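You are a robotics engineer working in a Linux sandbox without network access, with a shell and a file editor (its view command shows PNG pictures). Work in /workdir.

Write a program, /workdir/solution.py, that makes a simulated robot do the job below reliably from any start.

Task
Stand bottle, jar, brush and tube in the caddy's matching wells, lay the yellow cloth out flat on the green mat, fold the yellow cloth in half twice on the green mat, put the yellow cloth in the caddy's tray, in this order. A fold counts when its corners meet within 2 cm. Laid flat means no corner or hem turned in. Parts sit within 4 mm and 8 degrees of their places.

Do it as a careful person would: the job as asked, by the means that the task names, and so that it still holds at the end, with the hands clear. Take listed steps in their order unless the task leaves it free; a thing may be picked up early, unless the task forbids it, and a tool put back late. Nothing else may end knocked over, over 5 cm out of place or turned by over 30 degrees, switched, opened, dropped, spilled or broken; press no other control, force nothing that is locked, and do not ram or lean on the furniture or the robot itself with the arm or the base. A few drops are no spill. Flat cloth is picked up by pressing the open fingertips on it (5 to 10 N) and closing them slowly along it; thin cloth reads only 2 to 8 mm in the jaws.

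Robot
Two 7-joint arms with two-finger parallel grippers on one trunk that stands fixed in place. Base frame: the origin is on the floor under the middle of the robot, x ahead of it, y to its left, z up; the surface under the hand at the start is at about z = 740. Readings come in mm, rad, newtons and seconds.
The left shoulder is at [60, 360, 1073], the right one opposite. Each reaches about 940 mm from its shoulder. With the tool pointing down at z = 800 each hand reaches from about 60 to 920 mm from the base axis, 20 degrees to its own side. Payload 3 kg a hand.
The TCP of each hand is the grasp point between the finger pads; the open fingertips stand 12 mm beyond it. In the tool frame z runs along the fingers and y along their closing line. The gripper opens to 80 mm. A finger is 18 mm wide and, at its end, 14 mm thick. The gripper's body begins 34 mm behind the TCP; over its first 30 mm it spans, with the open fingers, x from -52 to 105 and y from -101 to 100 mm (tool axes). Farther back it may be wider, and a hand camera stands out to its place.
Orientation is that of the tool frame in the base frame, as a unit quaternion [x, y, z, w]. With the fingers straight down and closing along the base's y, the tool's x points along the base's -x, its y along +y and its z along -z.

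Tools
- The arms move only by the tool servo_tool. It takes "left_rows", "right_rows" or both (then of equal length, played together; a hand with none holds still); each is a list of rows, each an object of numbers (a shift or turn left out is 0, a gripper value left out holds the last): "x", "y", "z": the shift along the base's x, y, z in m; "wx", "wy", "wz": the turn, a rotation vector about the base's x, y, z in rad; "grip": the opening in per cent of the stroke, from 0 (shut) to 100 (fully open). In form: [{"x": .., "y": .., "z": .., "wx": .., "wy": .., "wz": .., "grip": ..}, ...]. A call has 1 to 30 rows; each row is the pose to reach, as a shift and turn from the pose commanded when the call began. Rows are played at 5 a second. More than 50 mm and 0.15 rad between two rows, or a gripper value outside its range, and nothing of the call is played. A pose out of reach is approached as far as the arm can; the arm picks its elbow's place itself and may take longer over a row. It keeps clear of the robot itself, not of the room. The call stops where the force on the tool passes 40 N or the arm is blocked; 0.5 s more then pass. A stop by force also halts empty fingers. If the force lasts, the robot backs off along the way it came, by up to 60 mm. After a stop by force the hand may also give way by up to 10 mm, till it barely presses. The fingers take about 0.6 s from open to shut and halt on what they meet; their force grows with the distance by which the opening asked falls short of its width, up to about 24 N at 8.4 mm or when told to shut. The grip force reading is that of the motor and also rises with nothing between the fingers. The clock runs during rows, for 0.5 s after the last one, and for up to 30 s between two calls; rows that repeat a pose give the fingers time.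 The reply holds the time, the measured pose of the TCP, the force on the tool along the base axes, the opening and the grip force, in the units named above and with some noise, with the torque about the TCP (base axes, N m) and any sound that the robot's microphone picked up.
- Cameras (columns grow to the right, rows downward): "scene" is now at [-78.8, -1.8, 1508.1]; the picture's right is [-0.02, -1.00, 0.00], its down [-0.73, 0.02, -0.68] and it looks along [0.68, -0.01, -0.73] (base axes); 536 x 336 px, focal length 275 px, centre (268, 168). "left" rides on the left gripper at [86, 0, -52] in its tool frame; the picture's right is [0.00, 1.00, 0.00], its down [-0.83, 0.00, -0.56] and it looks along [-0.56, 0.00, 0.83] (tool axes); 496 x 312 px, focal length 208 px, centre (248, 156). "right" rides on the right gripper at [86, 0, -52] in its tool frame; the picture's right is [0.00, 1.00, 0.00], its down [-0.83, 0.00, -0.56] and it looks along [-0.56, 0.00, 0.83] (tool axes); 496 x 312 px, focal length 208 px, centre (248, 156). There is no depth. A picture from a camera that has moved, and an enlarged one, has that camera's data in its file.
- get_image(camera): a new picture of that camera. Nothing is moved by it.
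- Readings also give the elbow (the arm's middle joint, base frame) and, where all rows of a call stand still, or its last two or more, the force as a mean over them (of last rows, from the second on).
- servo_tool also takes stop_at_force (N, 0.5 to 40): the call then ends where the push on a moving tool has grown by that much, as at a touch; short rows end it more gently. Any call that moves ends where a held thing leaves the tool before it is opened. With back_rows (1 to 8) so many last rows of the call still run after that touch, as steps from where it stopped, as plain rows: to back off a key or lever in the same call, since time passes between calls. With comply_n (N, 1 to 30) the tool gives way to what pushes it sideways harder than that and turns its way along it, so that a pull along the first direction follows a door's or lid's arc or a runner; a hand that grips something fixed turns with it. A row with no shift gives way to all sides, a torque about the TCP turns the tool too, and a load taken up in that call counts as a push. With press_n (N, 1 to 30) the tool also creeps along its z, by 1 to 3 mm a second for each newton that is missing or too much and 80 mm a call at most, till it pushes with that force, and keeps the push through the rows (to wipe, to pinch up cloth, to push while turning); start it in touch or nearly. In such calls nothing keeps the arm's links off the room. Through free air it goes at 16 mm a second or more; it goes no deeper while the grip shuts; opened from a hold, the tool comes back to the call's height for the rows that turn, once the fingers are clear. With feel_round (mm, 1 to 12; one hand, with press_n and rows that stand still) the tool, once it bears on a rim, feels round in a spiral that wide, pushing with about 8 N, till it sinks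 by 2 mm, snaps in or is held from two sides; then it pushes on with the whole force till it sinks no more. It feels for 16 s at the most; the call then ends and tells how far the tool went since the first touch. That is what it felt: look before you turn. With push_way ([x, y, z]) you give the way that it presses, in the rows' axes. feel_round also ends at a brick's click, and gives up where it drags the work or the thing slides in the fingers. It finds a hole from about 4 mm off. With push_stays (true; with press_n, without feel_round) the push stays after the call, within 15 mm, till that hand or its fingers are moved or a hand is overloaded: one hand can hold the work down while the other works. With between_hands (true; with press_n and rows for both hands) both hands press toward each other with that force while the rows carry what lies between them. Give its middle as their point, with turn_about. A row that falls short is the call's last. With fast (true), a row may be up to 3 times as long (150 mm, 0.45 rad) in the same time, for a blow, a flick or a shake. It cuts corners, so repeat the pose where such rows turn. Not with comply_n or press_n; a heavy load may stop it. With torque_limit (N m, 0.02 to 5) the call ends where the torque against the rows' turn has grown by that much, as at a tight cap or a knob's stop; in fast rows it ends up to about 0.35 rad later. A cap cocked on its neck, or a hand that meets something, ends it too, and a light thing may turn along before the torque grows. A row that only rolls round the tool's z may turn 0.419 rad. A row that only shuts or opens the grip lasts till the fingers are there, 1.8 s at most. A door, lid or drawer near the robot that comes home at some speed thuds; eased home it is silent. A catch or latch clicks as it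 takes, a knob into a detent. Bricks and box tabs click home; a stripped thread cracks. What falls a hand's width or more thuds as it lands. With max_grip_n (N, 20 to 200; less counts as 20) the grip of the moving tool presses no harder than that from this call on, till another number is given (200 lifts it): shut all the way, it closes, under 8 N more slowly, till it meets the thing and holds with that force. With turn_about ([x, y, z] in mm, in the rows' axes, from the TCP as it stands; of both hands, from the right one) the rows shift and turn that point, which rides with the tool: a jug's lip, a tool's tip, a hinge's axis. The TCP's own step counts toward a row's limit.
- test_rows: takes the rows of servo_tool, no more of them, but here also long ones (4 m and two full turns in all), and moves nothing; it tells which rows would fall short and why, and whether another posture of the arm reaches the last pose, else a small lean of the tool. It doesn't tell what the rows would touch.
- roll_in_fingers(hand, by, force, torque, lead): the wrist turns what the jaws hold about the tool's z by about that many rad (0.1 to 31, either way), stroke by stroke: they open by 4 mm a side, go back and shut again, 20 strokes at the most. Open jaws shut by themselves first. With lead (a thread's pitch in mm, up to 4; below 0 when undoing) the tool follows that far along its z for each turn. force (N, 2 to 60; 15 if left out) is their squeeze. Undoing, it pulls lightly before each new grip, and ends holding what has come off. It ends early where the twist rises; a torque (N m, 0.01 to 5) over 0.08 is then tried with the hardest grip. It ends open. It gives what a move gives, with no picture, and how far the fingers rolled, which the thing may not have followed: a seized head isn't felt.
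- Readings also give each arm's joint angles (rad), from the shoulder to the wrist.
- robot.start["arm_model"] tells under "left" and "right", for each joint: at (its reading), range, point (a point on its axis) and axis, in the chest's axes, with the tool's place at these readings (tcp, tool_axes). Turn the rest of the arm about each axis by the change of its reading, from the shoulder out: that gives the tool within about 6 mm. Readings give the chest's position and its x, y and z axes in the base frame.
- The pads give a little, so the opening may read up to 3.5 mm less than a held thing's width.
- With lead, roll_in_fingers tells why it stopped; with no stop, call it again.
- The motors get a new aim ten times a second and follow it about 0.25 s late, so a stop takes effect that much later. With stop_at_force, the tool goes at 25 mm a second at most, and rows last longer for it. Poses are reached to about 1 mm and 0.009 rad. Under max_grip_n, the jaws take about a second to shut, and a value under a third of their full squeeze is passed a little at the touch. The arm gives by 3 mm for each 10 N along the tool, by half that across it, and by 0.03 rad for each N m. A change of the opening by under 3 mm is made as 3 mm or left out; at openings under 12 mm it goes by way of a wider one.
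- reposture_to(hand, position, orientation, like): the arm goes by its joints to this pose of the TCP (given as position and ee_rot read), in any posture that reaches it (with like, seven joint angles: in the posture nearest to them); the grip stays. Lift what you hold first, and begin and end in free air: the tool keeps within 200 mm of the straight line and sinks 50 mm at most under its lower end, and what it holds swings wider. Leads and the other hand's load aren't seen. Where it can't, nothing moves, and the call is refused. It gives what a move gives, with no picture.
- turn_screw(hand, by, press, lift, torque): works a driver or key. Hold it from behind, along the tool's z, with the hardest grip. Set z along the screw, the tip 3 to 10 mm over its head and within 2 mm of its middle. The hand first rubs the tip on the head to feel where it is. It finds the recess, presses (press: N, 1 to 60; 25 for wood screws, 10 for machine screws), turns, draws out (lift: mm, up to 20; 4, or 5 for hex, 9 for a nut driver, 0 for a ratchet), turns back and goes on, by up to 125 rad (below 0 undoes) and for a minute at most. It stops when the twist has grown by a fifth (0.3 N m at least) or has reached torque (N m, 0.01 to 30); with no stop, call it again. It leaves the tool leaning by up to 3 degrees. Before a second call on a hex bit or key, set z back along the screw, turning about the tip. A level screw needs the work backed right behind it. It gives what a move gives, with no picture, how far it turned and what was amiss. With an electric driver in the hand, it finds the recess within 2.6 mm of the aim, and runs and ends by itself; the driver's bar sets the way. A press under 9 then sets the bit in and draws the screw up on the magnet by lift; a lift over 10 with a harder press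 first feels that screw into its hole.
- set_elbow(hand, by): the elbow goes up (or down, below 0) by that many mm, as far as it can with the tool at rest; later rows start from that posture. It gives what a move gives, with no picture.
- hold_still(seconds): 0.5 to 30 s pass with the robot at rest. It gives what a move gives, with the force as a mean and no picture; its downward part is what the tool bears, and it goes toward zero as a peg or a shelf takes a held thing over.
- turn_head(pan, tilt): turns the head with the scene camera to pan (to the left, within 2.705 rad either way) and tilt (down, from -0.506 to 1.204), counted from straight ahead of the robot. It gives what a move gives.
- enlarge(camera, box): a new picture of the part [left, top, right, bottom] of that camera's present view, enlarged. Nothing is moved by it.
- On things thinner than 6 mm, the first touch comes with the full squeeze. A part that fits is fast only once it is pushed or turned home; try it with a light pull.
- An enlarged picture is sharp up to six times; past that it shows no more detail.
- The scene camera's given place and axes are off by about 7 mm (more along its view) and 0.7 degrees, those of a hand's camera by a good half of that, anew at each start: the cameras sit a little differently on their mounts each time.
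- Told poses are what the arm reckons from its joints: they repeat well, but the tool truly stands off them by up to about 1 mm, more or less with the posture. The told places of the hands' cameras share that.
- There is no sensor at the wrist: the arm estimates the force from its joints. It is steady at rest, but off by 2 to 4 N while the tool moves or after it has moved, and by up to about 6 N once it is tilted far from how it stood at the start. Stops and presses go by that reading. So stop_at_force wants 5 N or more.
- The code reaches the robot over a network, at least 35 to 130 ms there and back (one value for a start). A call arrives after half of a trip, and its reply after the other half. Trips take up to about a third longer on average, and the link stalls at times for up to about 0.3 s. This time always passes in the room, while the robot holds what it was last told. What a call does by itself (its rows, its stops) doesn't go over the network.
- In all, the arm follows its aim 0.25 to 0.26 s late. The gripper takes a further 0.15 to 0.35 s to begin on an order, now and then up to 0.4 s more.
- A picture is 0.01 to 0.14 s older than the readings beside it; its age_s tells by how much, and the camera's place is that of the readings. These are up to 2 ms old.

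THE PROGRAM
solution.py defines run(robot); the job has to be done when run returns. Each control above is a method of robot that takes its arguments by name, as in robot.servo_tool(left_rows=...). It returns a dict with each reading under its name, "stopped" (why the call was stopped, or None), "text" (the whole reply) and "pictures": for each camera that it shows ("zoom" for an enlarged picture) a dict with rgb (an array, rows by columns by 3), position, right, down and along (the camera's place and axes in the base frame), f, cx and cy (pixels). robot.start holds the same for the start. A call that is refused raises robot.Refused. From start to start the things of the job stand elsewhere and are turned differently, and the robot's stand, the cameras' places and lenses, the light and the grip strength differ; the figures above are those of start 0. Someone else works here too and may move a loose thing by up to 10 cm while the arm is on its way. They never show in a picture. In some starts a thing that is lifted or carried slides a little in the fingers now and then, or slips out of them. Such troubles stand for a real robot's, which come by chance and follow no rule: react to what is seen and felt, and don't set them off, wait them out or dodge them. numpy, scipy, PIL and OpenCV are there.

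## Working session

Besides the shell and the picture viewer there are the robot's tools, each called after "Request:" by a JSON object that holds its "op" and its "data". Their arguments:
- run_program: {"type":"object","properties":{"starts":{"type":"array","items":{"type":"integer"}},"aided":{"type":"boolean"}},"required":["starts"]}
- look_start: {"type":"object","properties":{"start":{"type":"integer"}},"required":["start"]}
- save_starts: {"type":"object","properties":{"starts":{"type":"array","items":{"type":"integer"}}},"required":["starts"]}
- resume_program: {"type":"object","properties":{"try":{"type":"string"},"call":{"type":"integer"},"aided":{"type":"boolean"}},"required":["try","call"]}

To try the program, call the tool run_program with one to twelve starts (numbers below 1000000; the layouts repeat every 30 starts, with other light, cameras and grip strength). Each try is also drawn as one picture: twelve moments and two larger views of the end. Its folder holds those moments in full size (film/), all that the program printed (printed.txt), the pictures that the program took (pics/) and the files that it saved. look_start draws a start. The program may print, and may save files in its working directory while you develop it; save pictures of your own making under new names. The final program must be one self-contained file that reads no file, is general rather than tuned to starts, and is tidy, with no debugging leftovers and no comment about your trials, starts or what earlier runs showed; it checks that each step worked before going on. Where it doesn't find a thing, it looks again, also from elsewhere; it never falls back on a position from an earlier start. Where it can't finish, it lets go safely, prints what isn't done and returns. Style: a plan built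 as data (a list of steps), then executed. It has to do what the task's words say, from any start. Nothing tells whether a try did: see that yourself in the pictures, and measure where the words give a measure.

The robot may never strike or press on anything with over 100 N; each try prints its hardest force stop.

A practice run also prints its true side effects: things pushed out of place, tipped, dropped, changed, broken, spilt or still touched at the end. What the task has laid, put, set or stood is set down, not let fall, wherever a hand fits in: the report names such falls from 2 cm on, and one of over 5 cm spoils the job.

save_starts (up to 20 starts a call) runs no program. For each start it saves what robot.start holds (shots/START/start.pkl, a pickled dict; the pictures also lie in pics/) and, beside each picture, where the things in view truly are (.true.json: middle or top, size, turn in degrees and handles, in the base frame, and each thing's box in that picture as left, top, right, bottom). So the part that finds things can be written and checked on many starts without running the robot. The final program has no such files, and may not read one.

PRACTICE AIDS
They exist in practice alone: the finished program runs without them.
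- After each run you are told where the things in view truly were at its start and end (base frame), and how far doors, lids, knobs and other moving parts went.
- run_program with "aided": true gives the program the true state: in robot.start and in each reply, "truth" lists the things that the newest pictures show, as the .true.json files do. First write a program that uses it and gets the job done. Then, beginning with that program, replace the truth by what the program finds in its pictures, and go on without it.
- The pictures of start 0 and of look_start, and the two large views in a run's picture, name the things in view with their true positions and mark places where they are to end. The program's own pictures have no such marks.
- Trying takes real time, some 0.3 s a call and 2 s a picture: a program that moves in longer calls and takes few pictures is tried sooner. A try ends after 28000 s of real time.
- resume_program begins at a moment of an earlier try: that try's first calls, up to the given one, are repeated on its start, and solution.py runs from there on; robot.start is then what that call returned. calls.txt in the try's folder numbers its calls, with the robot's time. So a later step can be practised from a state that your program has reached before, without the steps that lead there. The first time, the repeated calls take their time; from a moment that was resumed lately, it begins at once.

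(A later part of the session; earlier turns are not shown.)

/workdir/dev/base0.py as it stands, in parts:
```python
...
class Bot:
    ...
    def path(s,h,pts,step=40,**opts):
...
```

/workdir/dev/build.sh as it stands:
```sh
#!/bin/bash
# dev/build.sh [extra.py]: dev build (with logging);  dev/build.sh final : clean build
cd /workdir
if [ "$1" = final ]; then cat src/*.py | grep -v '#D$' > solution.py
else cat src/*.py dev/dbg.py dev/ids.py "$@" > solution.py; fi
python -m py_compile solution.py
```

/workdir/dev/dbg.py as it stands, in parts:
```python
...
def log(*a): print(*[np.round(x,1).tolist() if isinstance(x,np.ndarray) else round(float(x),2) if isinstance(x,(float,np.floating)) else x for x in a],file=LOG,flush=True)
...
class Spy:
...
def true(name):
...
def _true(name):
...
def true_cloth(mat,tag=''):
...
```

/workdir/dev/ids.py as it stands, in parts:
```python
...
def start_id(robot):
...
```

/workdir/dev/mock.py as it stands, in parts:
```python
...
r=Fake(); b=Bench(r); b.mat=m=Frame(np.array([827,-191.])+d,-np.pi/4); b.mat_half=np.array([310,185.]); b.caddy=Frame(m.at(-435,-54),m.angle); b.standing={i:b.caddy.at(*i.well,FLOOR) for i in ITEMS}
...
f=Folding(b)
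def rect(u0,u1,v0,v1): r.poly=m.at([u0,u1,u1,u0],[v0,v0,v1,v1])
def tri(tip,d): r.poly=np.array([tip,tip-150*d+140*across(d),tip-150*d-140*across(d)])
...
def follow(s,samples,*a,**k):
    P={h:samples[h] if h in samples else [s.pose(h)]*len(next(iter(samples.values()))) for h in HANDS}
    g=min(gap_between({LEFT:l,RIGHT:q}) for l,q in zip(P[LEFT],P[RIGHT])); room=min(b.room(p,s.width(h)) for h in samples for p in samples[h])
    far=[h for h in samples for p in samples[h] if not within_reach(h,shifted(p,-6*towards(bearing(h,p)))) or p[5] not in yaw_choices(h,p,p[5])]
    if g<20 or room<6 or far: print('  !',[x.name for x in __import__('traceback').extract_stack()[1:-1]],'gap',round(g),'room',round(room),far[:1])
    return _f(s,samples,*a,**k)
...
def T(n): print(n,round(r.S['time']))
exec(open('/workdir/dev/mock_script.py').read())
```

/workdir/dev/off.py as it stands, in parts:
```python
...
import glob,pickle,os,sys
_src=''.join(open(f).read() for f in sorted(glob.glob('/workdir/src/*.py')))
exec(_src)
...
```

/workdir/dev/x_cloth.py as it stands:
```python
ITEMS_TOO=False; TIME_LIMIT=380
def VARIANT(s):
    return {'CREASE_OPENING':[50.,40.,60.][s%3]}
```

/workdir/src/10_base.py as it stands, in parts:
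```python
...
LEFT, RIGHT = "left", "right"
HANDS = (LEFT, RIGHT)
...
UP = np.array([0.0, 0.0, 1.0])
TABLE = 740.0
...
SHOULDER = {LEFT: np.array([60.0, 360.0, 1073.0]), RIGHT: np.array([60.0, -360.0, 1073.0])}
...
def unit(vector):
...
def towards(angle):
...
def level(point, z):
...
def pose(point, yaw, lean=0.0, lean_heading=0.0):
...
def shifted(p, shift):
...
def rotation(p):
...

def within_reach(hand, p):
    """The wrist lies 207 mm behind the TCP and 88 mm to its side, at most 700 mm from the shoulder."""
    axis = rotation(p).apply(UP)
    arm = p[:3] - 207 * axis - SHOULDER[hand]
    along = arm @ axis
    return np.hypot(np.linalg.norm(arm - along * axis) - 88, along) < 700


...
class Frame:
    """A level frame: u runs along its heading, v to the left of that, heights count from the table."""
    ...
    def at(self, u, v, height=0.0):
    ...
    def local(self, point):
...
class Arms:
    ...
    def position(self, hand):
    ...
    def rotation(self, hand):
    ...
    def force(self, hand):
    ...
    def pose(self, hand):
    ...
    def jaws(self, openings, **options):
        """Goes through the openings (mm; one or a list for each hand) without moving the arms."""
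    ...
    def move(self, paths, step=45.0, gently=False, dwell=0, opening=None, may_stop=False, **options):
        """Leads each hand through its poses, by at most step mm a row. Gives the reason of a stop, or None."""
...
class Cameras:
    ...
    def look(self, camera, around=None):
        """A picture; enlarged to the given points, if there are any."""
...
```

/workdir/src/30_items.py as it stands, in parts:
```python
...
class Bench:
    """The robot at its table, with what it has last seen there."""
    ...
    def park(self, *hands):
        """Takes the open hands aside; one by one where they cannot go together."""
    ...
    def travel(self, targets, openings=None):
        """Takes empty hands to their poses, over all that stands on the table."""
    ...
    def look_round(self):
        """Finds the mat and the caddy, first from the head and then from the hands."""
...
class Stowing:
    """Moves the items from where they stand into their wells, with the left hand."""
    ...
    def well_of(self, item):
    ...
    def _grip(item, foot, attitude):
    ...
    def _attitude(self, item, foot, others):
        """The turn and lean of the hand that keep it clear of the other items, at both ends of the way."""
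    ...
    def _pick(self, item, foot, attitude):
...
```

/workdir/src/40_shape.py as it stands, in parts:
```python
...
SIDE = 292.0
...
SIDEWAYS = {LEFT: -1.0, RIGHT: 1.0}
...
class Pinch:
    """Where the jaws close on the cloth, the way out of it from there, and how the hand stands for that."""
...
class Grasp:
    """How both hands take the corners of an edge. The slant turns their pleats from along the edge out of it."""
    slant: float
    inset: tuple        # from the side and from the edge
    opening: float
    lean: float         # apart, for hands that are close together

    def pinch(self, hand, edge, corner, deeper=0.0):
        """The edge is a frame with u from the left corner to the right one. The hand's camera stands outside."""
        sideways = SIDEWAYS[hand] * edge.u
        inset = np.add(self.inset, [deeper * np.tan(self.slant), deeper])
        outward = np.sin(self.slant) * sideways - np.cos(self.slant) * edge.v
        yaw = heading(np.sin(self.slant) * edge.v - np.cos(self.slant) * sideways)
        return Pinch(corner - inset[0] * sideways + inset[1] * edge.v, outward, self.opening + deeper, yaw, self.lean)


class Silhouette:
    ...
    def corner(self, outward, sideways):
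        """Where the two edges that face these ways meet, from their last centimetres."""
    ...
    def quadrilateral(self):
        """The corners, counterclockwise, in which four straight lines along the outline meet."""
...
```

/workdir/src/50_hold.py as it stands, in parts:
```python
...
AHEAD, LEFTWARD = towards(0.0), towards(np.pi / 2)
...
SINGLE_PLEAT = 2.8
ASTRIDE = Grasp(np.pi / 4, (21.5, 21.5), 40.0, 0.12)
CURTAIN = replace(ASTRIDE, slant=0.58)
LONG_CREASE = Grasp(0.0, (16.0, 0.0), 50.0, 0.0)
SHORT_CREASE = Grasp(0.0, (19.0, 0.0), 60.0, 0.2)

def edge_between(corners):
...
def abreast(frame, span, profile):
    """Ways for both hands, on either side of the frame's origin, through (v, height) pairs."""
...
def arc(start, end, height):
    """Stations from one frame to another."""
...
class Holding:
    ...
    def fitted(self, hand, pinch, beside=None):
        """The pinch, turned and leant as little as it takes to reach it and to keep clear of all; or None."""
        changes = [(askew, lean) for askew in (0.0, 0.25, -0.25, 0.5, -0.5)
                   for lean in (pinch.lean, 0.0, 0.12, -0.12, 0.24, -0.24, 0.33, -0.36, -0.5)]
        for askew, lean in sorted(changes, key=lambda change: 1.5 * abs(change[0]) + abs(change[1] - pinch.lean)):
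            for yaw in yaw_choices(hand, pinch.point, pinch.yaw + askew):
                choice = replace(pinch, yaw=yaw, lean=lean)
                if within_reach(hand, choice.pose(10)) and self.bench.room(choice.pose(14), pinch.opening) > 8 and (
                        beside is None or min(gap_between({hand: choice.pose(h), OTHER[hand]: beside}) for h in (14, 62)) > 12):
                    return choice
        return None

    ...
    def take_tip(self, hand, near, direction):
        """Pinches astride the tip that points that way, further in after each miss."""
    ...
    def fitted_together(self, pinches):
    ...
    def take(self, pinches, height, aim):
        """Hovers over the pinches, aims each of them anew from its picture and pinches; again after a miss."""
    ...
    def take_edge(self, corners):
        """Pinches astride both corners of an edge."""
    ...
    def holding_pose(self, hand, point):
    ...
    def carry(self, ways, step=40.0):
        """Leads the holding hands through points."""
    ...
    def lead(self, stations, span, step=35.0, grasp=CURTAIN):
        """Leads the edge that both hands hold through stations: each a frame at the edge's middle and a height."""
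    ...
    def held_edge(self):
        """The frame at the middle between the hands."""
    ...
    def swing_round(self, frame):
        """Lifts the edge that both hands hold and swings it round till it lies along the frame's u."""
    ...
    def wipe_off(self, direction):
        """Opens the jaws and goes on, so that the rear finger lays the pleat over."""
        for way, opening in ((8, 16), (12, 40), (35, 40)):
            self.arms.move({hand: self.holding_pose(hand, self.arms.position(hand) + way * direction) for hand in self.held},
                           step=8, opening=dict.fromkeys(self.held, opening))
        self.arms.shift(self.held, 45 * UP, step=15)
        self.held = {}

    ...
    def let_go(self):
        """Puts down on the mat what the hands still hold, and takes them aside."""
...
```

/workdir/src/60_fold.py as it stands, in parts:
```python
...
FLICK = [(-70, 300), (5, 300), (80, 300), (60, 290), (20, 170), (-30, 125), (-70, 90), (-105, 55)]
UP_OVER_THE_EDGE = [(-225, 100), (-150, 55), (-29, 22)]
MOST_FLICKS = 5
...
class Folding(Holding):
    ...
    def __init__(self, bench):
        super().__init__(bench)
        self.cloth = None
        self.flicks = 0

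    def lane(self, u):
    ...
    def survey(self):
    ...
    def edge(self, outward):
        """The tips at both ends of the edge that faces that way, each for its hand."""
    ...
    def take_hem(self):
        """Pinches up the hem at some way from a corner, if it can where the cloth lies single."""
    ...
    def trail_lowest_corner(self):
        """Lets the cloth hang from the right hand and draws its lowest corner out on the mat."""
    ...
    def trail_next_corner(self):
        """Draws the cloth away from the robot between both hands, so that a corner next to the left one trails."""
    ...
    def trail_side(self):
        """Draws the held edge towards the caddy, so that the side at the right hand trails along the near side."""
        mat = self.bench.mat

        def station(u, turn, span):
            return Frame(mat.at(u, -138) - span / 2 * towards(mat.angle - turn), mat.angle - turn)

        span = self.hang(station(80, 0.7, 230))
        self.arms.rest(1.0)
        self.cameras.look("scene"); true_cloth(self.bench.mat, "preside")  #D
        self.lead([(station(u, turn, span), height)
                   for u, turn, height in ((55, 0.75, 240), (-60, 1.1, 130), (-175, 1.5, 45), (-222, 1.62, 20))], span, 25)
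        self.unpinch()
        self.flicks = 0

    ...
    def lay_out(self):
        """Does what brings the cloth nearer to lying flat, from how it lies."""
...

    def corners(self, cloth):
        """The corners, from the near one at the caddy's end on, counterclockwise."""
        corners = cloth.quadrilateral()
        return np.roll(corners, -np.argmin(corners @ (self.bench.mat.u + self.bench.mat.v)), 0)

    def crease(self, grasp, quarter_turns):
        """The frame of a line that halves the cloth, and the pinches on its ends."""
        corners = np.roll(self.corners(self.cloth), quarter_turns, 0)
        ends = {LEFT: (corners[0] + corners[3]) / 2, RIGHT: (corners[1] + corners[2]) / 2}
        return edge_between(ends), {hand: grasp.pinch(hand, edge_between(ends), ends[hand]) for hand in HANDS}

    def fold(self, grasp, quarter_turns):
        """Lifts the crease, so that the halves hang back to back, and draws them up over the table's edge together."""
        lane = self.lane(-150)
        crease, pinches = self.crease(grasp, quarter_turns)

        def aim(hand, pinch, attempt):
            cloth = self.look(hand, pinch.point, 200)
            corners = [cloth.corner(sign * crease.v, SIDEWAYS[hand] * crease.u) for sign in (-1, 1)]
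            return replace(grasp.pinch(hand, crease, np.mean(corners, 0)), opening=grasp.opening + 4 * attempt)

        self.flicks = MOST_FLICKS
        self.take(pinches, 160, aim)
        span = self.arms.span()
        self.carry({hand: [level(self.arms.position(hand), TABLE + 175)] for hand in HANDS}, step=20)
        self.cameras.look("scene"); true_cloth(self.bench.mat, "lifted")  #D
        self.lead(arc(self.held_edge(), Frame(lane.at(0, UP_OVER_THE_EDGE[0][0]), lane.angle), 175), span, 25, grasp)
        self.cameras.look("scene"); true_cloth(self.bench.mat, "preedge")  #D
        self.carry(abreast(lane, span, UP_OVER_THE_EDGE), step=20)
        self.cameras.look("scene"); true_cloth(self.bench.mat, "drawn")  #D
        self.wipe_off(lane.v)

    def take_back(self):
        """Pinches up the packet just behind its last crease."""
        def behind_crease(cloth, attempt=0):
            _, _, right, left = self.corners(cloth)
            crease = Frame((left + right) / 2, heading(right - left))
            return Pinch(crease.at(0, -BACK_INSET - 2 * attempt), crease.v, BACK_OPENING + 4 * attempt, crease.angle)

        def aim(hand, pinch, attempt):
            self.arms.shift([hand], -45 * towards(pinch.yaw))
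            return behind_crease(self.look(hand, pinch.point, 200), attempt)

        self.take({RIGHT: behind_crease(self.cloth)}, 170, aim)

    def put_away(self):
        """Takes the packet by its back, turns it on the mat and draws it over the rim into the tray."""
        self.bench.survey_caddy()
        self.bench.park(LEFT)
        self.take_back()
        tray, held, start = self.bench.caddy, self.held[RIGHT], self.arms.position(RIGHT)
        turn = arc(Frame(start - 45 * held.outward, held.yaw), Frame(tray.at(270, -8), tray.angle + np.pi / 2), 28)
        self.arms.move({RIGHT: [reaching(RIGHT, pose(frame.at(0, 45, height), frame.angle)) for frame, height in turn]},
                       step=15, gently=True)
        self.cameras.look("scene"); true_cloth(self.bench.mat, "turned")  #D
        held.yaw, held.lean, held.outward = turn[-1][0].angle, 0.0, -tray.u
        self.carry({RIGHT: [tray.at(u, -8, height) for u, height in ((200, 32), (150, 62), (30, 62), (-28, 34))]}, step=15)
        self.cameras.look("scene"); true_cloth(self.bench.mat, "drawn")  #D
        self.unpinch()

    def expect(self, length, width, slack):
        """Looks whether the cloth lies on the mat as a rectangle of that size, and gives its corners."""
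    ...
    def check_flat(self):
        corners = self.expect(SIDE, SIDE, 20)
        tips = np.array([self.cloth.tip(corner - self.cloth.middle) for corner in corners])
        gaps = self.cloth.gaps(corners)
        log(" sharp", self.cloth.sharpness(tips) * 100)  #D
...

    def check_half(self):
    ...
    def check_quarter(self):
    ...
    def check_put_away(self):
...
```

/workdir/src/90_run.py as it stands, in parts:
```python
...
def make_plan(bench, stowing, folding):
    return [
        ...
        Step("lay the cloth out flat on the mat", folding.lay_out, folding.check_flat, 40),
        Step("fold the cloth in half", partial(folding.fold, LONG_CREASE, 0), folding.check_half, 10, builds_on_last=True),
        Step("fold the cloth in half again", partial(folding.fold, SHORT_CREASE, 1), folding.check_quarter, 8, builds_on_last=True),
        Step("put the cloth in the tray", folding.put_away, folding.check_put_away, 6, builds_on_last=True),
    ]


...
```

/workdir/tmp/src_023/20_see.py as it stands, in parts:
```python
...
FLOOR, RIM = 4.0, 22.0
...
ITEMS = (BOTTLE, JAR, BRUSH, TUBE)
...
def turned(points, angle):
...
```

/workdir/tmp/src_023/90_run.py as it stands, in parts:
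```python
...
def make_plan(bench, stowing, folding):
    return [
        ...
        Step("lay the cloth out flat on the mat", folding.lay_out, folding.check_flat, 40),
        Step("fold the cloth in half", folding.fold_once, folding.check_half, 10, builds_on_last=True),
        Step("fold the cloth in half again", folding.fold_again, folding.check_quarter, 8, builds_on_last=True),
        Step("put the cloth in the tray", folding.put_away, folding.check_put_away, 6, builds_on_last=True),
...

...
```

```bash
cd /workdir && cat > dev/ed.py <<'E'
def sub(f,a,b,n=1):
    s=open(f).read(); assert s.count(a)>=1,(f,a); open(f,'w').write(s.replace(a,b) if n==0 else s.replace(a,b,n))
def between(f,a,b,new):
    s=open(f).read(); i=s.index(a); j=s.index(b,i) if b else len(s); open(f,'w').write(s[:i]+new+s[j:])
B,S,I,H,K,F,R=['/workdir/src/'+n for n in('10_base.py','20_see.py','30_items.py','40_shape.py','50_hold.py','60_fold.py','90_run.py')]
E
python - <<'E'
import sys; sys.path.insert(0,'/workdir/dev')
from ed import *
sub(K,'(19.0, 0.0), 60.0, 0.2)','(19.0, 0.0), 60.0, 0.26)')
between(F,'''    def corners(self''','''    def take_back''','''    def corners(self, cloth):
        """The corners, counterclockwise from the near left one, as seen along the way that the cloth was laid."""
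        corners = cloth.quadrilateral()
        return np.roll(corners, -np.argmin(corners @ (self.laid.u + self.laid.v)), 0)

    def crease(self, grasp, quarter_turns):
        """The frame of a line that halves the cloth, and the pinches on its ends."""
        corners = np.roll(self.corners(self.cloth), quarter_turns, 0)
        ends = {LEFT: (corners[0] + corners[3]) / 2, RIGHT: (corners[1] + corners[2]) / 2}
        return edge_between(ends), {hand: grasp.pinch(hand, edge_between(ends), ends[hand]) for hand in HANDS}

    def place_for(self, length, turn):
        """Where the held crease ends up, for a folded cloth that is to lie so turned in the mat's near corner."""
        mat, slanted = self.bench.mat, np.abs(turned(np.diag([length / 2, SIDE / 4]), turn)).sum(0)
        centre = Frame(mat.at(*np.maximum(slanted + 14 - self.bench.mat_half, [-170, -100])), mat.angle + turn)
        return Frame(centre.at(0, HELD_AHEAD), centre.angle)

    def fold_once(self):
        """The strip is turned as far as the left hand needs to reach its middle afterwards."""
        for turn in (0.0, 0.2, 0.4, 0.6):
            place = self.place_for(SIDE, turn)
            if within_reach(LEFT, shifted(SHORT_CREASE.pinch(LEFT, Frame(place.origin, place.angle - np.pi / 2),
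                                                             place.at(0, 20)).pose(10), 18 * self.bench.mat.u)):
                break
        self.fold(LONG_CREASE, 0, place)

    def fold_again(self):
        self.fold(SHORT_CREASE, 1, self.place_for(SIDE / 2, 0.6))

    def fold(self, grasp, quarter_turns, place):
        """Lifts the crease, so that the halves hang back to back, and draws them up over the table's edge together."""
        mat = self.bench.mat
        crease, pinches = self.crease(grasp, quarter_turns)

        def aim(hand, pinch, attempt):
            cloth = self.look(hand, pinch.point, 200)
            corners = [cloth.corner(sign * crease.v, SIDEWAYS[hand] * crease.u) for sign in (-1, 1)]
            return replace(grasp.pinch(hand, crease, np.mean(corners, 0)), opening=grasp.opening + 4 * attempt)

        self.flicks = MOST_FLICKS
        self.take(pinches, 160, aim)
        span = self.arms.span()
        way = [(Frame(mat.at(-145, v), mat.angle), height) for v, height in UP_OVER_THE_EDGE]
        self.carry({hand: [level(self.arms.position(hand), TABLE + 175)] for hand in HANDS}, step=20)
        self.cameras.look("scene"); true_cloth(self.bench.mat, "lifted")  #D
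        self.lead(arc(self.held_edge(), way[0][0], 175), span, 25, grasp)
        self.cameras.look("scene"); true_cloth(self.bench.mat, "preedge")  #D
        self.lead(way, span, 20, grasp)
        self.cameras.look("scene"); true_cloth(self.bench.mat, "drawn")  #D
        self.lead(arc(way[-1][0], place, 22)[1:], span, 15, grasp)
        self.cameras.look("scene"); true_cloth(self.bench.mat, "turned")  #D
        self.laid = place
        self.wipe_off(place.v)

''')
sub(F,'(-150, 55), (-29, 22)]','(-150, 55), (-64, 28)]\nHELD_AHEAD = 54.0')
sub(F,'''        self.cloth = None
''','''        self.cloth = self.laid = None
''')
sub(F,'''        corners = self.expect(SIDE, SIDE, 20)
''','''        self.laid = self.bench.mat
        corners = self.expect(SIDE, SIDE, 20)
''')
sub(F,'Frame(tray.at(270, -8)','Frame(tray.at(240, -8)')
sub(F,'((200, 32), (150, 62)','((185, 34), (150, 62)')
sub(R,'partial(folding.fold, LONG_CREASE, 0),','folding.fold_once,')
sub(R,'partial(folding.fold, SHORT_CREASE, 1),','folding.fold_again,')
E
cat > dev/mock_script.py <<'E'
DBG['bench']=b
r.reposture_to=lambda **k: dict(r.S)
b.survey_caddy=lambda:None
def placed(L):
    r.poly=f.laid.at([-L/2,L/2,L/2,-L/2],[-127,-127,19,19]); print(' laid',m.local(r.poly).round().tolist(),round(f.laid.angle-m.angle,2))
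b.park(*HANDS); rect(-80,80,-80,50); f.survey(); f.take_hem(); n=f.trail_lowest_corner(); tri(n-20*LEFTWARD,LEFTWARD); f.take_tip(LEFT,n,LEFTWARD); r.taut=330
n=f.trail_next_corner(); tri(n+20*AHEAD+20*LEFTWARD,-AHEAD); f.take_tip(RIGHT,n,-AHEAD); r.taut=240; f.trail_side(); T('spread')
rect(-265,27,-160,120); f.survey(); f.lay_out(); T('near'); rect(-271,21,-148,144); f.check_flat(); f.lay_out(); T('side'); f.flicks=3; f.survey(); r.taut=274; f.lay_out(); T('turn')
f.survey(); f.fold_once(); T('fold1'); placed(292); f.check_half(); print({h:(round(p.yaw,2),p.lean) for h,p in f.fitted_together(f.crease(SHORT_CREASE,1)[1]).items()})
f.fold_again(); T('fold2'); placed(146); f.check_quarter(); f.put_away(); T('tray'); rect(-508,-362,-127,19); f.check_put_away()
f.take_hem(); f.trail_lowest_corner(); f.let_go()
rect(-290,0,-148,142); f.survey(); f.take_edge(f.edge(-m.v)); f.swing_round(f.lane(-145)); f.let_go(); T('letgo2')
E
dev/build.sh dev/x_cloth.py && python dev/mock.py && python dev/mock.py 0 70 && python dev/mock.py -70 70
```

```text
  ! ['<module>', 'trail_side', 'unpinch', 'shift', 'move'] gap 91 room 0 []
spread 71
near 102
side 135
turn 166
  ! ['<module>', 'fold_once', 'fold', 'lead', 'move'] gap -12 room 30 []
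  ! ['<module>', 'fold_once', 'fold', 'wipe_off', 'move'] gap -12 room 30 []
  ! ['<module>', 'fold_once', 'fold', 'wipe_off', 'move'] gap -9 room 20 []
  ! ['<module>', 'fold_once', 'fold', 'wipe_off', 'move'] gap -4 room 0 []
  ! ['<module>', 'fold_once', 'fold', 'wipe_off', 'shift', 'move'] gap -2 room 0 []
fold1 199
 laid [[-214.0, -171.0], [27.0, -6.0], [-55.0, 114.0], [-296.0, -51.0]] 0.6
  ! ['<module>', 'check_half', 'expect', 'survey', 'park', '_withdraw', 'move'] gap -2 room 25 []
{'left': (np.float64(-1.75), 0.26), 'right': (np.float64(1.39), 0.26)}
  ! ['<module>', 'fold_again', 'fold', 'take', 'travel', 'move'] gap 16 room 82 []
  ! ['<module>', 'fold_again', 'fold', 'take', 'pinch', 'move'] gap 16 room 55 []
  ! ['<module>', 'fold_again', 'fold', 'take', 'pinch', 'move'] gap 16 room 53 []
  ! ['<module>', 'fold_again', 'fold', 'take', 'pinch', 'shift', 'move'] gap 16 room 51 []
  ! ['<module>', 'fold_again', 'fold', 'carry', 'move'] gap 16 room 53 []
  ! ['<module>', 'fold_again', 'fold', 'lead', 'move'] gap 15 room 108 []
  ! ['<module>', 'fold_again', 'fold', 'lead', 'move'] gap 16 room 16 []
  ! ['<module>', 'fold_again', 'fold', 'lead', 'move'] gap -17 room 6 []
  ! ['<module>', 'fold_again', 'fold', 'wipe_off', 'move'] gap -17 room 6 []
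  ! ['<module>', 'fold_again', 'fold', 'wipe_off', 'move'] gap -15 room 6 []
  ! ['<module>', 'fold_again', 'fold', 'wipe_off', 'move'] gap -13 room 6 []
  ! ['<module>', 'fold_again', 'fold', 'wipe_off', 'shift', 'move'] gap -4 room 11 []
fold2 233
 laid [[-189.0, -171.0], [-69.0, -89.0], [-151.0, 32.0], [-271.0, -51.0]] 0.6
  ! ['<module>', 'check_quarter', 'expect', 'survey', 'park', '_withdraw', 'move'] gap -4 room 27 []
tray 264
  ! ['<module>', 'take_hem', 'travel', 'move'] gap -91 room 46 []
  ! ['<module>', 'take_hem', 'pinch', 'move'] gap -91 room 46 []
  ! ['<module>', 'take_hem', 'pinch', 'move'] gap -65 room 34 []
  ! ['<module>', 'take_hem', 'pinch', 'shift', 'move'] gap -50 room 26 []
  ! ['<module>', 'trail_lowest_corner', 'carry', 'move'] gap -93 room 36 []
  ! ['<module>', 'trail_lowest_corner', 'carry', 'move'] gap -81 room 314 []
letgo2 330
  ! ['<module>', 'trail_side', 'unpinch', 'shift', 'move'] gap 91 room 0 []
spread 71
near 103
side 136
turn 167Traceback (most recent call last):
  File "/workdir/dev/mock.py", line 50, in <module>
    exec(open('/workdir/dev/mock_script.py').read())
    ~~~~^^^^^^^^^^^^^^^^^^^^^^^^^^^^^^^^^^^^^^^^^^^^
  File "<string>", line 9, in <module>
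  File "<string>", line 1355, in fold_once
  File "<string>", line 1383, in fold
  File "<string>", line 1154, in wipe_off
  File "<string>", line 1087, in holding_pose
  File "<string>", line 91, in reaching
Setback: a place is beyond the reach of the right hand
```

```bash
cd /workdir && cat > dev/x_reach.py <<'E'
def run(robot):
    DBG['sid']=0
    bench=Bench(robot); DBG['bench']=bench; A=bench.arms; m=Frame(np.array([827,-191.]),-np.pi/4)
    bench.park(*HANDS)
    def slack(hand,p):
        axis = rotation(p).apply(UP); arm = p[:3] - 207 * axis - SHOULDER[hand]; along = arm @ axis
        return np.hypot(np.linalg.norm(arm - along * axis) - 88, along)
    yaw=m.angle-np.pi/2
    bench.travel({LEFT:pose(m.at(-190,-160,120),yaw)})
    for u in (-160,-150,-144,-138,-132,-126):
        p=pose(m.at(u,-160,20),yaw)
        try: A.move({LEFT:[pose(m.at(u,-160,60),yaw),p]},step=10,opening={LEFT:50}); ok='ok'
        except Setback as e: ok=str(e)
        log(u,slack(LEFT,p),ok,A.position(LEFT)-p[:3],np.round(A.readings['left_joint angles'],2).tolist(),A.force(LEFT))
        A.jaws({LEFT:[50]*6},press_n=10); log('  press',A.position(LEFT)-p[:3],A.force(LEFT),A.readings['text'][-0:][:0])
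        A.move({LEFT:pose(m.at(-170,-160,60),yaw)})
E
dev/build.sh dev/x_reach.py
```

```text
(no output)
```

Request:
{"op": "run_program", "data": {"starts": [0], "aided": true}}

```text
start 0: the program ran to its end; ended at 36 s after 20 calls; force stops 0; side effects: none; picture: runs/025_start0/film.png
truly, at the start (base frame, mm): alcohol bottle middle [477.0, 152.0, 788.0], turned -45.0 degrees; flux jar middle [481.0, 7.0, 765.0], turned -45.0 degrees; dusting brush middle [407.0, 74.0, 783.0], turned -45.0 degrees; swab tube middle [548.0, 81.0, 778.0], turned -45.0 degrees; yellow cloth middle [819.0, -204.0, 758.0], its own corners [[892.0, -138.0, 741.0], [866.0, -225.0, 741.0], [788.0, -258.0, 744.0], [729.0, -131.0, 741.0]], 21% lying open; caddy's tray top [481.0, 78.0, 744.0], turned -45.0 degrees; cleaning caddy middle [506.0, 103.0, 751.0], turned -45.0 degrees
truly, at the end (base frame, mm): alcohol bottle middle [477.0, 152.0, 788.0], turned -45.0 degrees; flux jar middle [481.0, 7.0, 765.0], turned -45.0 degrees; dusting brush middle [407.0, 74.0, 783.0], turned -45.0 degrees; swab tube middle [548.0, 81.0, 778.0], turned -45.0 degrees; yellow cloth middle [819.0, -204.0, 758.0], its own corners [[892.0, -138.0, 741.0], [866.0, -225.0, 741.0], [788.0, -258.0, 744.0], [729.0, -131.0, 741.0]], 21% lying open; green mat top [827.0, -191.0, 740.0], turned -45.0 degrees; caddy's tray top [481.0, 78.0, 744.0], turned -45.0 degrees; cleaning caddy middle [506.0, 103.0, 751.0], turned -45.0 degrees
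```

```bash
cd /workdir && cat runs/$(ls -t runs | head -1)/log.txt | cut -c1-230 | tail -22
```

```text
-160 692.17 ok [0.8, 0.5, 0.0] [0.62, 1.2, 0.3, 1.01, -0.34, 0.98, -1.43] [1.4, -0.9, -1.2]
  press [1.6, -0.5, -7.2] [-0.6, 1.5, 10.0] 
-150 702.05 ok [0.0, -0.0, 0.7] [0.64, 1.25, 0.3, 0.9, -0.33, 1.03, -1.45] [2.0, -0.4, -1.0]
  press [1.6, -1.5, -7.2] [0.4, 0.1, 9.1] 
-144 707.98 ok [0.3, -0.1, 1.2] [0.66, 1.3, 0.3, 0.8, -0.33, 1.08, -1.45] [1.9, -0.6, -0.3]
  press [1.5, -1.6, -7.2] [0.6, -0.1, 9.5] 
-138 713.91 ok [0.2, -0.5, 1.5] [0.67, 1.35, 0.3, 0.69, -0.32, 1.13, -1.48] [2.1, -1.8, -3.1]
  press [1.2, -1.3, -7.3] [-1.2, 2.2, 11.5] 
-132 719.85 ok [-1.1, 0.5, 1.0] [0.76, 1.52, 0.18, 0.36, -0.18, 1.26, -1.54] [1.5, -0.3, -1.4]
TEXT 30.2 left hand out of reach, approached as far as the arm can: row 3 (row 3: the arm is stretched; short by 0.0 mm and 0.0 rad)
  press [-1.5, 0.8, -7.0] [1.9, -1.5, 4.6] 
TEXT 33.4 left hand out of reach, approached as far as the arm can: row 6 (row 6: the arm is stretched; short by 8.0 mm and 0.0 rad)
-126 725.78 an arm fell short of its aim [-2.1, 1.4, 35.1] [0.75, 1.42, 0.17, 0.45, -0.17, 1.27, -1.53] [2.1, -0.7, -1.5]
TEXT 34.5 left hand out of reach, approached as far as the arm can: row 3 (row 3: the arm is stretched; short by 0.0 mm and 0.0 rad)
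  press [-2.0, 2.7, 25.4] [0.7, -1.0, -0.5] 
```

```bash
cd /workdir && python - <<'E'
import sys; sys.path.insert(0,'/workdir/dev')
from ed import *
sub(B,'''def within_reach(hand, p):
    """The wrist lies 207 mm behind the TCP and 88 mm to its side, at most 700 mm from the shoulder."""''','''def within_reach(hand, p, spare=19.0):
    """The wrist lies 207 mm behind the TCP and 88 mm to its side, at most 719 mm from the shoulder."""''')
sub(B,'along) < 700','along) < 719 - spare')
sub(K,'within_reach(hand, choice.pose(10))','within_reach(hand, choice.pose(14), 4)')
sub(H,'lean: float         # apart, for hands that are close together','leans: tuple        # of the left and the right hand, apart')
sub(H,'''        return Pinch(corner - inset[0] * sideways + inset[1] * edge.v, outward, self.opening + deeper, yaw, self.lean)''',
'''        point = corner - inset[0] * sideways + inset[1] * edge.v
        return Pinch(point, outward, self.opening + deeper, yaw, self.leans[HANDS.index(hand)])''')
sub(K,'40.0, 0.12)','40.0, (0.12, 0.12))'); sub(K,'50.0, 0.0)','50.0, (0.0, 0.0))'); sub(K,'60.0, 0.26)','60.0, (0.1, 0.32))')
sub(K,'for h in (14, 62)) > 12','for h in (14, 62)) > 10')
sub(K,'''        for way, opening in ((8, 16), (12, 40), (35, 40)):
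            self.arms.move({hand: self.holding_pose(hand, self.arms.position(hand) + way * direction) for hand in self.held},
                           step=8, opening=dict.fromkeys(self.held, opening))
''','''        for way, rise, opening in ((6, 0, 16), (12, 2, 40), (24, 8, 40)):
            ends = {hand: self.arms.position(hand) + way * direction + rise * UP for hand in self.held}
            self.arms.move({hand: self.holding_pose(hand, end) for hand, end in ends.items()},
                           step=8, opening=dict.fromkeys(ends, opening))
''')
between(F,'''    def corners(self''','''    def crease''','''    def corners(self, cloth):
        """The corners, from the near one at the caddy's end on, counterclockwise."""
        corners = cloth.quadrilateral()
        return np.roll(corners, -np.argmin(corners @ (self.bench.mat.u + self.bench.mat.v)), 0)

''')
between(F,'''    def place_for''','''        crease, pinches = self.crease''','''    def fold(self, grasp, quarter_turns):
        """Lifts the crease, so that the halves hang back to back, and draws them up over the table's edge together."""
        lane = self.lane(-155)
''')
between(F,'''        way = [(Frame(mat.at(-145''','''    def take_back''','''        self.carry({hand: [level(self.arms.position(hand), TABLE + 175)] for hand in HANDS}, step=20)
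        self.cameras.look("scene"); true_cloth(self.bench.mat, "lifted")  #D
        self.lead(arc(self.held_edge(), Frame(lane.at(0, UP_OVER_THE_EDGE[0][0]), lane.angle), 175), span, 25, grasp)
        self.cameras.look("scene"); true_cloth(self.bench.mat, "preedge")  #D
        self.carry(abreast(lane, span, UP_OVER_THE_EDGE), step=20)
        self.cameras.look("scene"); true_cloth(self.bench.mat, "drawn")  #D
        self.wipe_off(lane.v)

''')
sub(F,'(-64, 28)]\nHELD_AHEAD = 54.0','(-45, 22)]')
sub(F,'self.cloth = self.laid = None','self.cloth = None')
sub(F,'''        self.laid = self.bench.mat
''','')
sub(R,'folding.fold_once,','partial(folding.fold, LONG_CREASE, 0),')
sub(R,'folding.fold_again,','partial(folding.fold, SHORT_CREASE, 1),')
E
python - <<'E'
s=open('/workdir/dev/mock_script.py').read()
s=s.replace("def placed(L):\n    r.poly=f.laid.at([-L/2,L/2,L/2,-L/2],[-127,-127,19,19]); print(' laid',m.local(r.poly).round().tolist(),round(f.laid.angle-m.angle,2))","def placed(L): rect(-155-L/2,-155+L/2,-172,-26)")
s=s.replace('f.fold_once()','f.fold(LONG_CREASE,0)').replace('f.fold_again()','f.fold(SHORT_CREASE,1)').replace("f.check_put_away()\n","f.check_put_away(); f.survey()\n")
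open('/workdir/dev/mock_script.py','w').write(s)
E
sed -i 's/if g<20 or room<6/if g<10 or room<6/; s/not within_reach(h,shifted(p,-6\*towards(bearing(h,p))))/not within_reach(h,p,3)/' dev/mock.py
dev/build.sh dev/x_cloth.py && python dev/mock.py && python dev/mock.py 0 70 && python dev/mock.py -70 70
```

```text
  ! ['<module>', 'trail_side', 'unpinch', 'shift', 'move'] gap 91 room 0 []
spread 71
near 102
side 135
turn 166
fold1 195
{'left': (np.float64(-2.36), 0.1), 'right': (np.float64(0.78), 0.32)}
fold2 228
tray 259
letgo2 327
  ! ['<module>', 'trail_side', 'unpinch', 'shift', 'move'] gap 91 room 0 []
spread 71
near 103
side 136
turn 167
fold1 197
{'left': (np.float64(-2.36), 0.1), 'right': (np.float64(0.78), 0.32)}
fold2 230
tray 261
letgo2 328
  ! ['<module>', 'trail_side', 'unpinch', 'shift', 'move'] gap 91 room 0 []
spread 71
near 102
side 135
turn 165
fold1 195
{'left': (np.float64(-2.36), 0.1), 'right': (np.float64(0.78), 0.32)}
fold2 228
tray 259
letgo2 327
```

```bash
cd /workdir && for d in runs/016_start2 runs/017_start{1,4,5,8}; do echo == $d; grep -vE "^ spot|^caddy|^error|^mat|^attitude| way| fit|^well" $d/log.txt | cut -c1-150 | sed 's/, /,/g' | head -22; done
```

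```text
== runs/016_start2
 hover bottle [0.0,-2.0,0.0] 0.8
 grip 35.1 41.4
STOP 21.7 stopped in row 5 (left hand): the held thing left the tool; the commanded pose is now the 
SETBACK 21.7 stopped in row 5 (left hand): the held thing left the tool; the commanded pose is now the measured one
{'centre': [502.0,188.0,789.0],'tilt': 1,'yaw': -47.0}
== runs/017_start1
 hover bottle [2.0,0.0,0.0] 0.71
 grip 35.2 23.9
 carried [522.9,306.1,827.9] {'centre': [522.0,308.0,813.0],'tilt': 0,'yaw': -45.0}
STOP 25.1 stopped in row 6 (left hand): the force on the tool changed by as much as was asked; the c
 down 0.3 [0.3,1.7,0.3] stopped in row 6 (left hand): the force on the tool changed by as much as was asked; the commanded pose now lies on the row'
 hover jar [-4.0,4.0,0.0] 0.43
 grip 43.6 24.2
 carried [568.7,261.6,809.2] {'centre': [569.0,262.0,790.0],'tilt': 1,'yaw': -45.0}
STOP 42.5 stopped in row 6 (left hand): the force on the tool changed by as much as was asked; the c
 down 0.4 [-0.2,0.4,-1.4] stopped in row 6 (left hand): the force on the tool changed by as much as was asked; the commanded pose now lies on the ro
SETBACK 58.6 the left wrist cannot turn that far
  TRUE  #15 [[4,82,1],[47,3,1],[15,-76,4],[-117,-28,1]] 0.21 55.0
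== runs/017_start4
 hover bottle [0.0,-2.0,0.0] 0.75
 grip 35.3 22.4
STOP 22.9 stopped in row 7 (left hand): the held thing left the tool; the commanded pose is now the 
SETBACK 22.9 stopped in row 7 (left hand): the held thing left the tool; the commanded pose is now the measured one
  TRUE  #8 [[8,83,1],[51,3,1],[20,-76,4],[-112,-28,1]] 0.21 55.0
== runs/017_start5
 hover bottle [2.0,-2.0,0.0] 0.69
 grip 35.2 26.1
 carried [524.7,239.4,828.0] {'centre': [525.0,239.0,813.0],'tilt': 0,'yaw': -45.0}
STOP 25.1 stopped in row 6 (left hand): the force on the tool changed by as much as was asked; the c
 down 0.0 [-0.1,0.5,-0.3] stopped in row 6 (left hand): the force on the tool changed by as much as was asked; the commanded pose now lies on the ro
 hover jar [-2.0,2.0,0.0] 0.58
 grip 43.6 26.3
STOP 38.8 stopped in row 11 (left hand): the held thing left the tool; the commanded pose is now the
SETBACK 38.8 stopped in row 11 (left hand): the held thing left the tool; the commanded pose is now the measured one
  TRUE  #11 [[10,86,1],[53,6,1],[21,-72,4],[-110,-24,1]] 0.21 55.0
== runs/017_start8
 hover bottle [2.0,0.0,0.0] 0.82
 grip 35.0 43.7
 carried [488.8,345.4,827.5] {'centre': [489.0,345.0,812.0],'tilt': 0,'yaw': -45.0}
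STOP 24.8 stopped in row 6 (left hand): the force on the tool changed by as much as was asked; the c
 down 0.8 [-1.6,-1.1,-0.4] stopped in row 6 (left hand): the force on the tool changed by as much as was asked; the commanded pose now lies on the r
 hover jar [-106.0,82.0,0.0] 0.34
SETBACK 32.1 the jar is no longer where it stood
  TRUE  #11 [[6,86,1],[50,6,1],[18,-73,4],[-114,-25,1]] 0.21 55.0
```

```bash
cd /workdir && python - <<'E'
import sys; sys.path.insert(0,'/workdir/dev')
from ed import *
sub(F,'(-175, 1.5, 45), (-222, 1.62, 20)','(-165, 1.5, 45), (-208, 1.62, 20)')
E
cat > dev/x_drop.py <<'E'
def run(robot):
    sid=DBG['sid']=start_id(robot); robot=Spy(robot); rng=np.random.default_rng(sid)
    bench=Bench(robot); DBG['bench']=bench; A=bench.arms; st=Stowing(bench)
    bench.look_round(); c=bench.caddy
    def views(tag):
        for turn in (0.0,-1.6,-2.8,1.5):
            yaw=c.angle+turn
            with suppress(Setback):
                bench.travel({LEFT:pose(c.at(0,70,230)-50*towards(yaw),yaw)}); bench.cameras.look(LEFT); log('VIEW',tag,DBG['n'])
    def feet(): return {i:np.array(true(i.name)['centre'])-i.height/2*UP for i in ITEMS if true(i.name)}
    views('start'); F=feet(); order=[ITEMS[i] for i in rng.permutation(4)]
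    for k,item in enumerate(order):
        others={o:f for o,f in F.items() if o is not item}; foot=level(F[item],TABLE+FLOOR)
        try:
            att=st._attitude(item,foot,others); well=st.well_of(item)
            bench.travel({LEFT:np.r_[level(well,TABLE+122),att]}); bench.cameras.look(LEFT); log('VIEW well',DBG['n'],item.name)
            bench.travel({LEFT:np.r_[level(foot,TABLE+122),att]}); bench.cameras.look(LEFT); log('VIEW hover',DBG['n'],item.name)
            st._pick(item,foot,att); d=rng.uniform(6,37+item.radius); p=well+d*unit(level(foot-well,0)); log('drop',item.name,d)
            A.move({LEFT:[st._grip(item,level(foot,TABLE+RIM+7),att),st._grip(item,level(p,TABLE+RIM+7),att)]},step=25)
        except Setback as e: log('SETBACK',str(e)[:60])
        A.jaws({LEFT:[80]*4}); 
        with suppress(Setback): A.move({LEFT:np.r_[level(A.position(LEFT),TABLE+140),A.pose(LEFT)[3:]]})
        if k%2: views('dropped')
        else: bench.cameras.look('scene')
        F.update(feet()); log('TRUTH',item.name,_true(item.name))
E
dev/build.sh dev/x_drop.py
```

```text
(no output)
```

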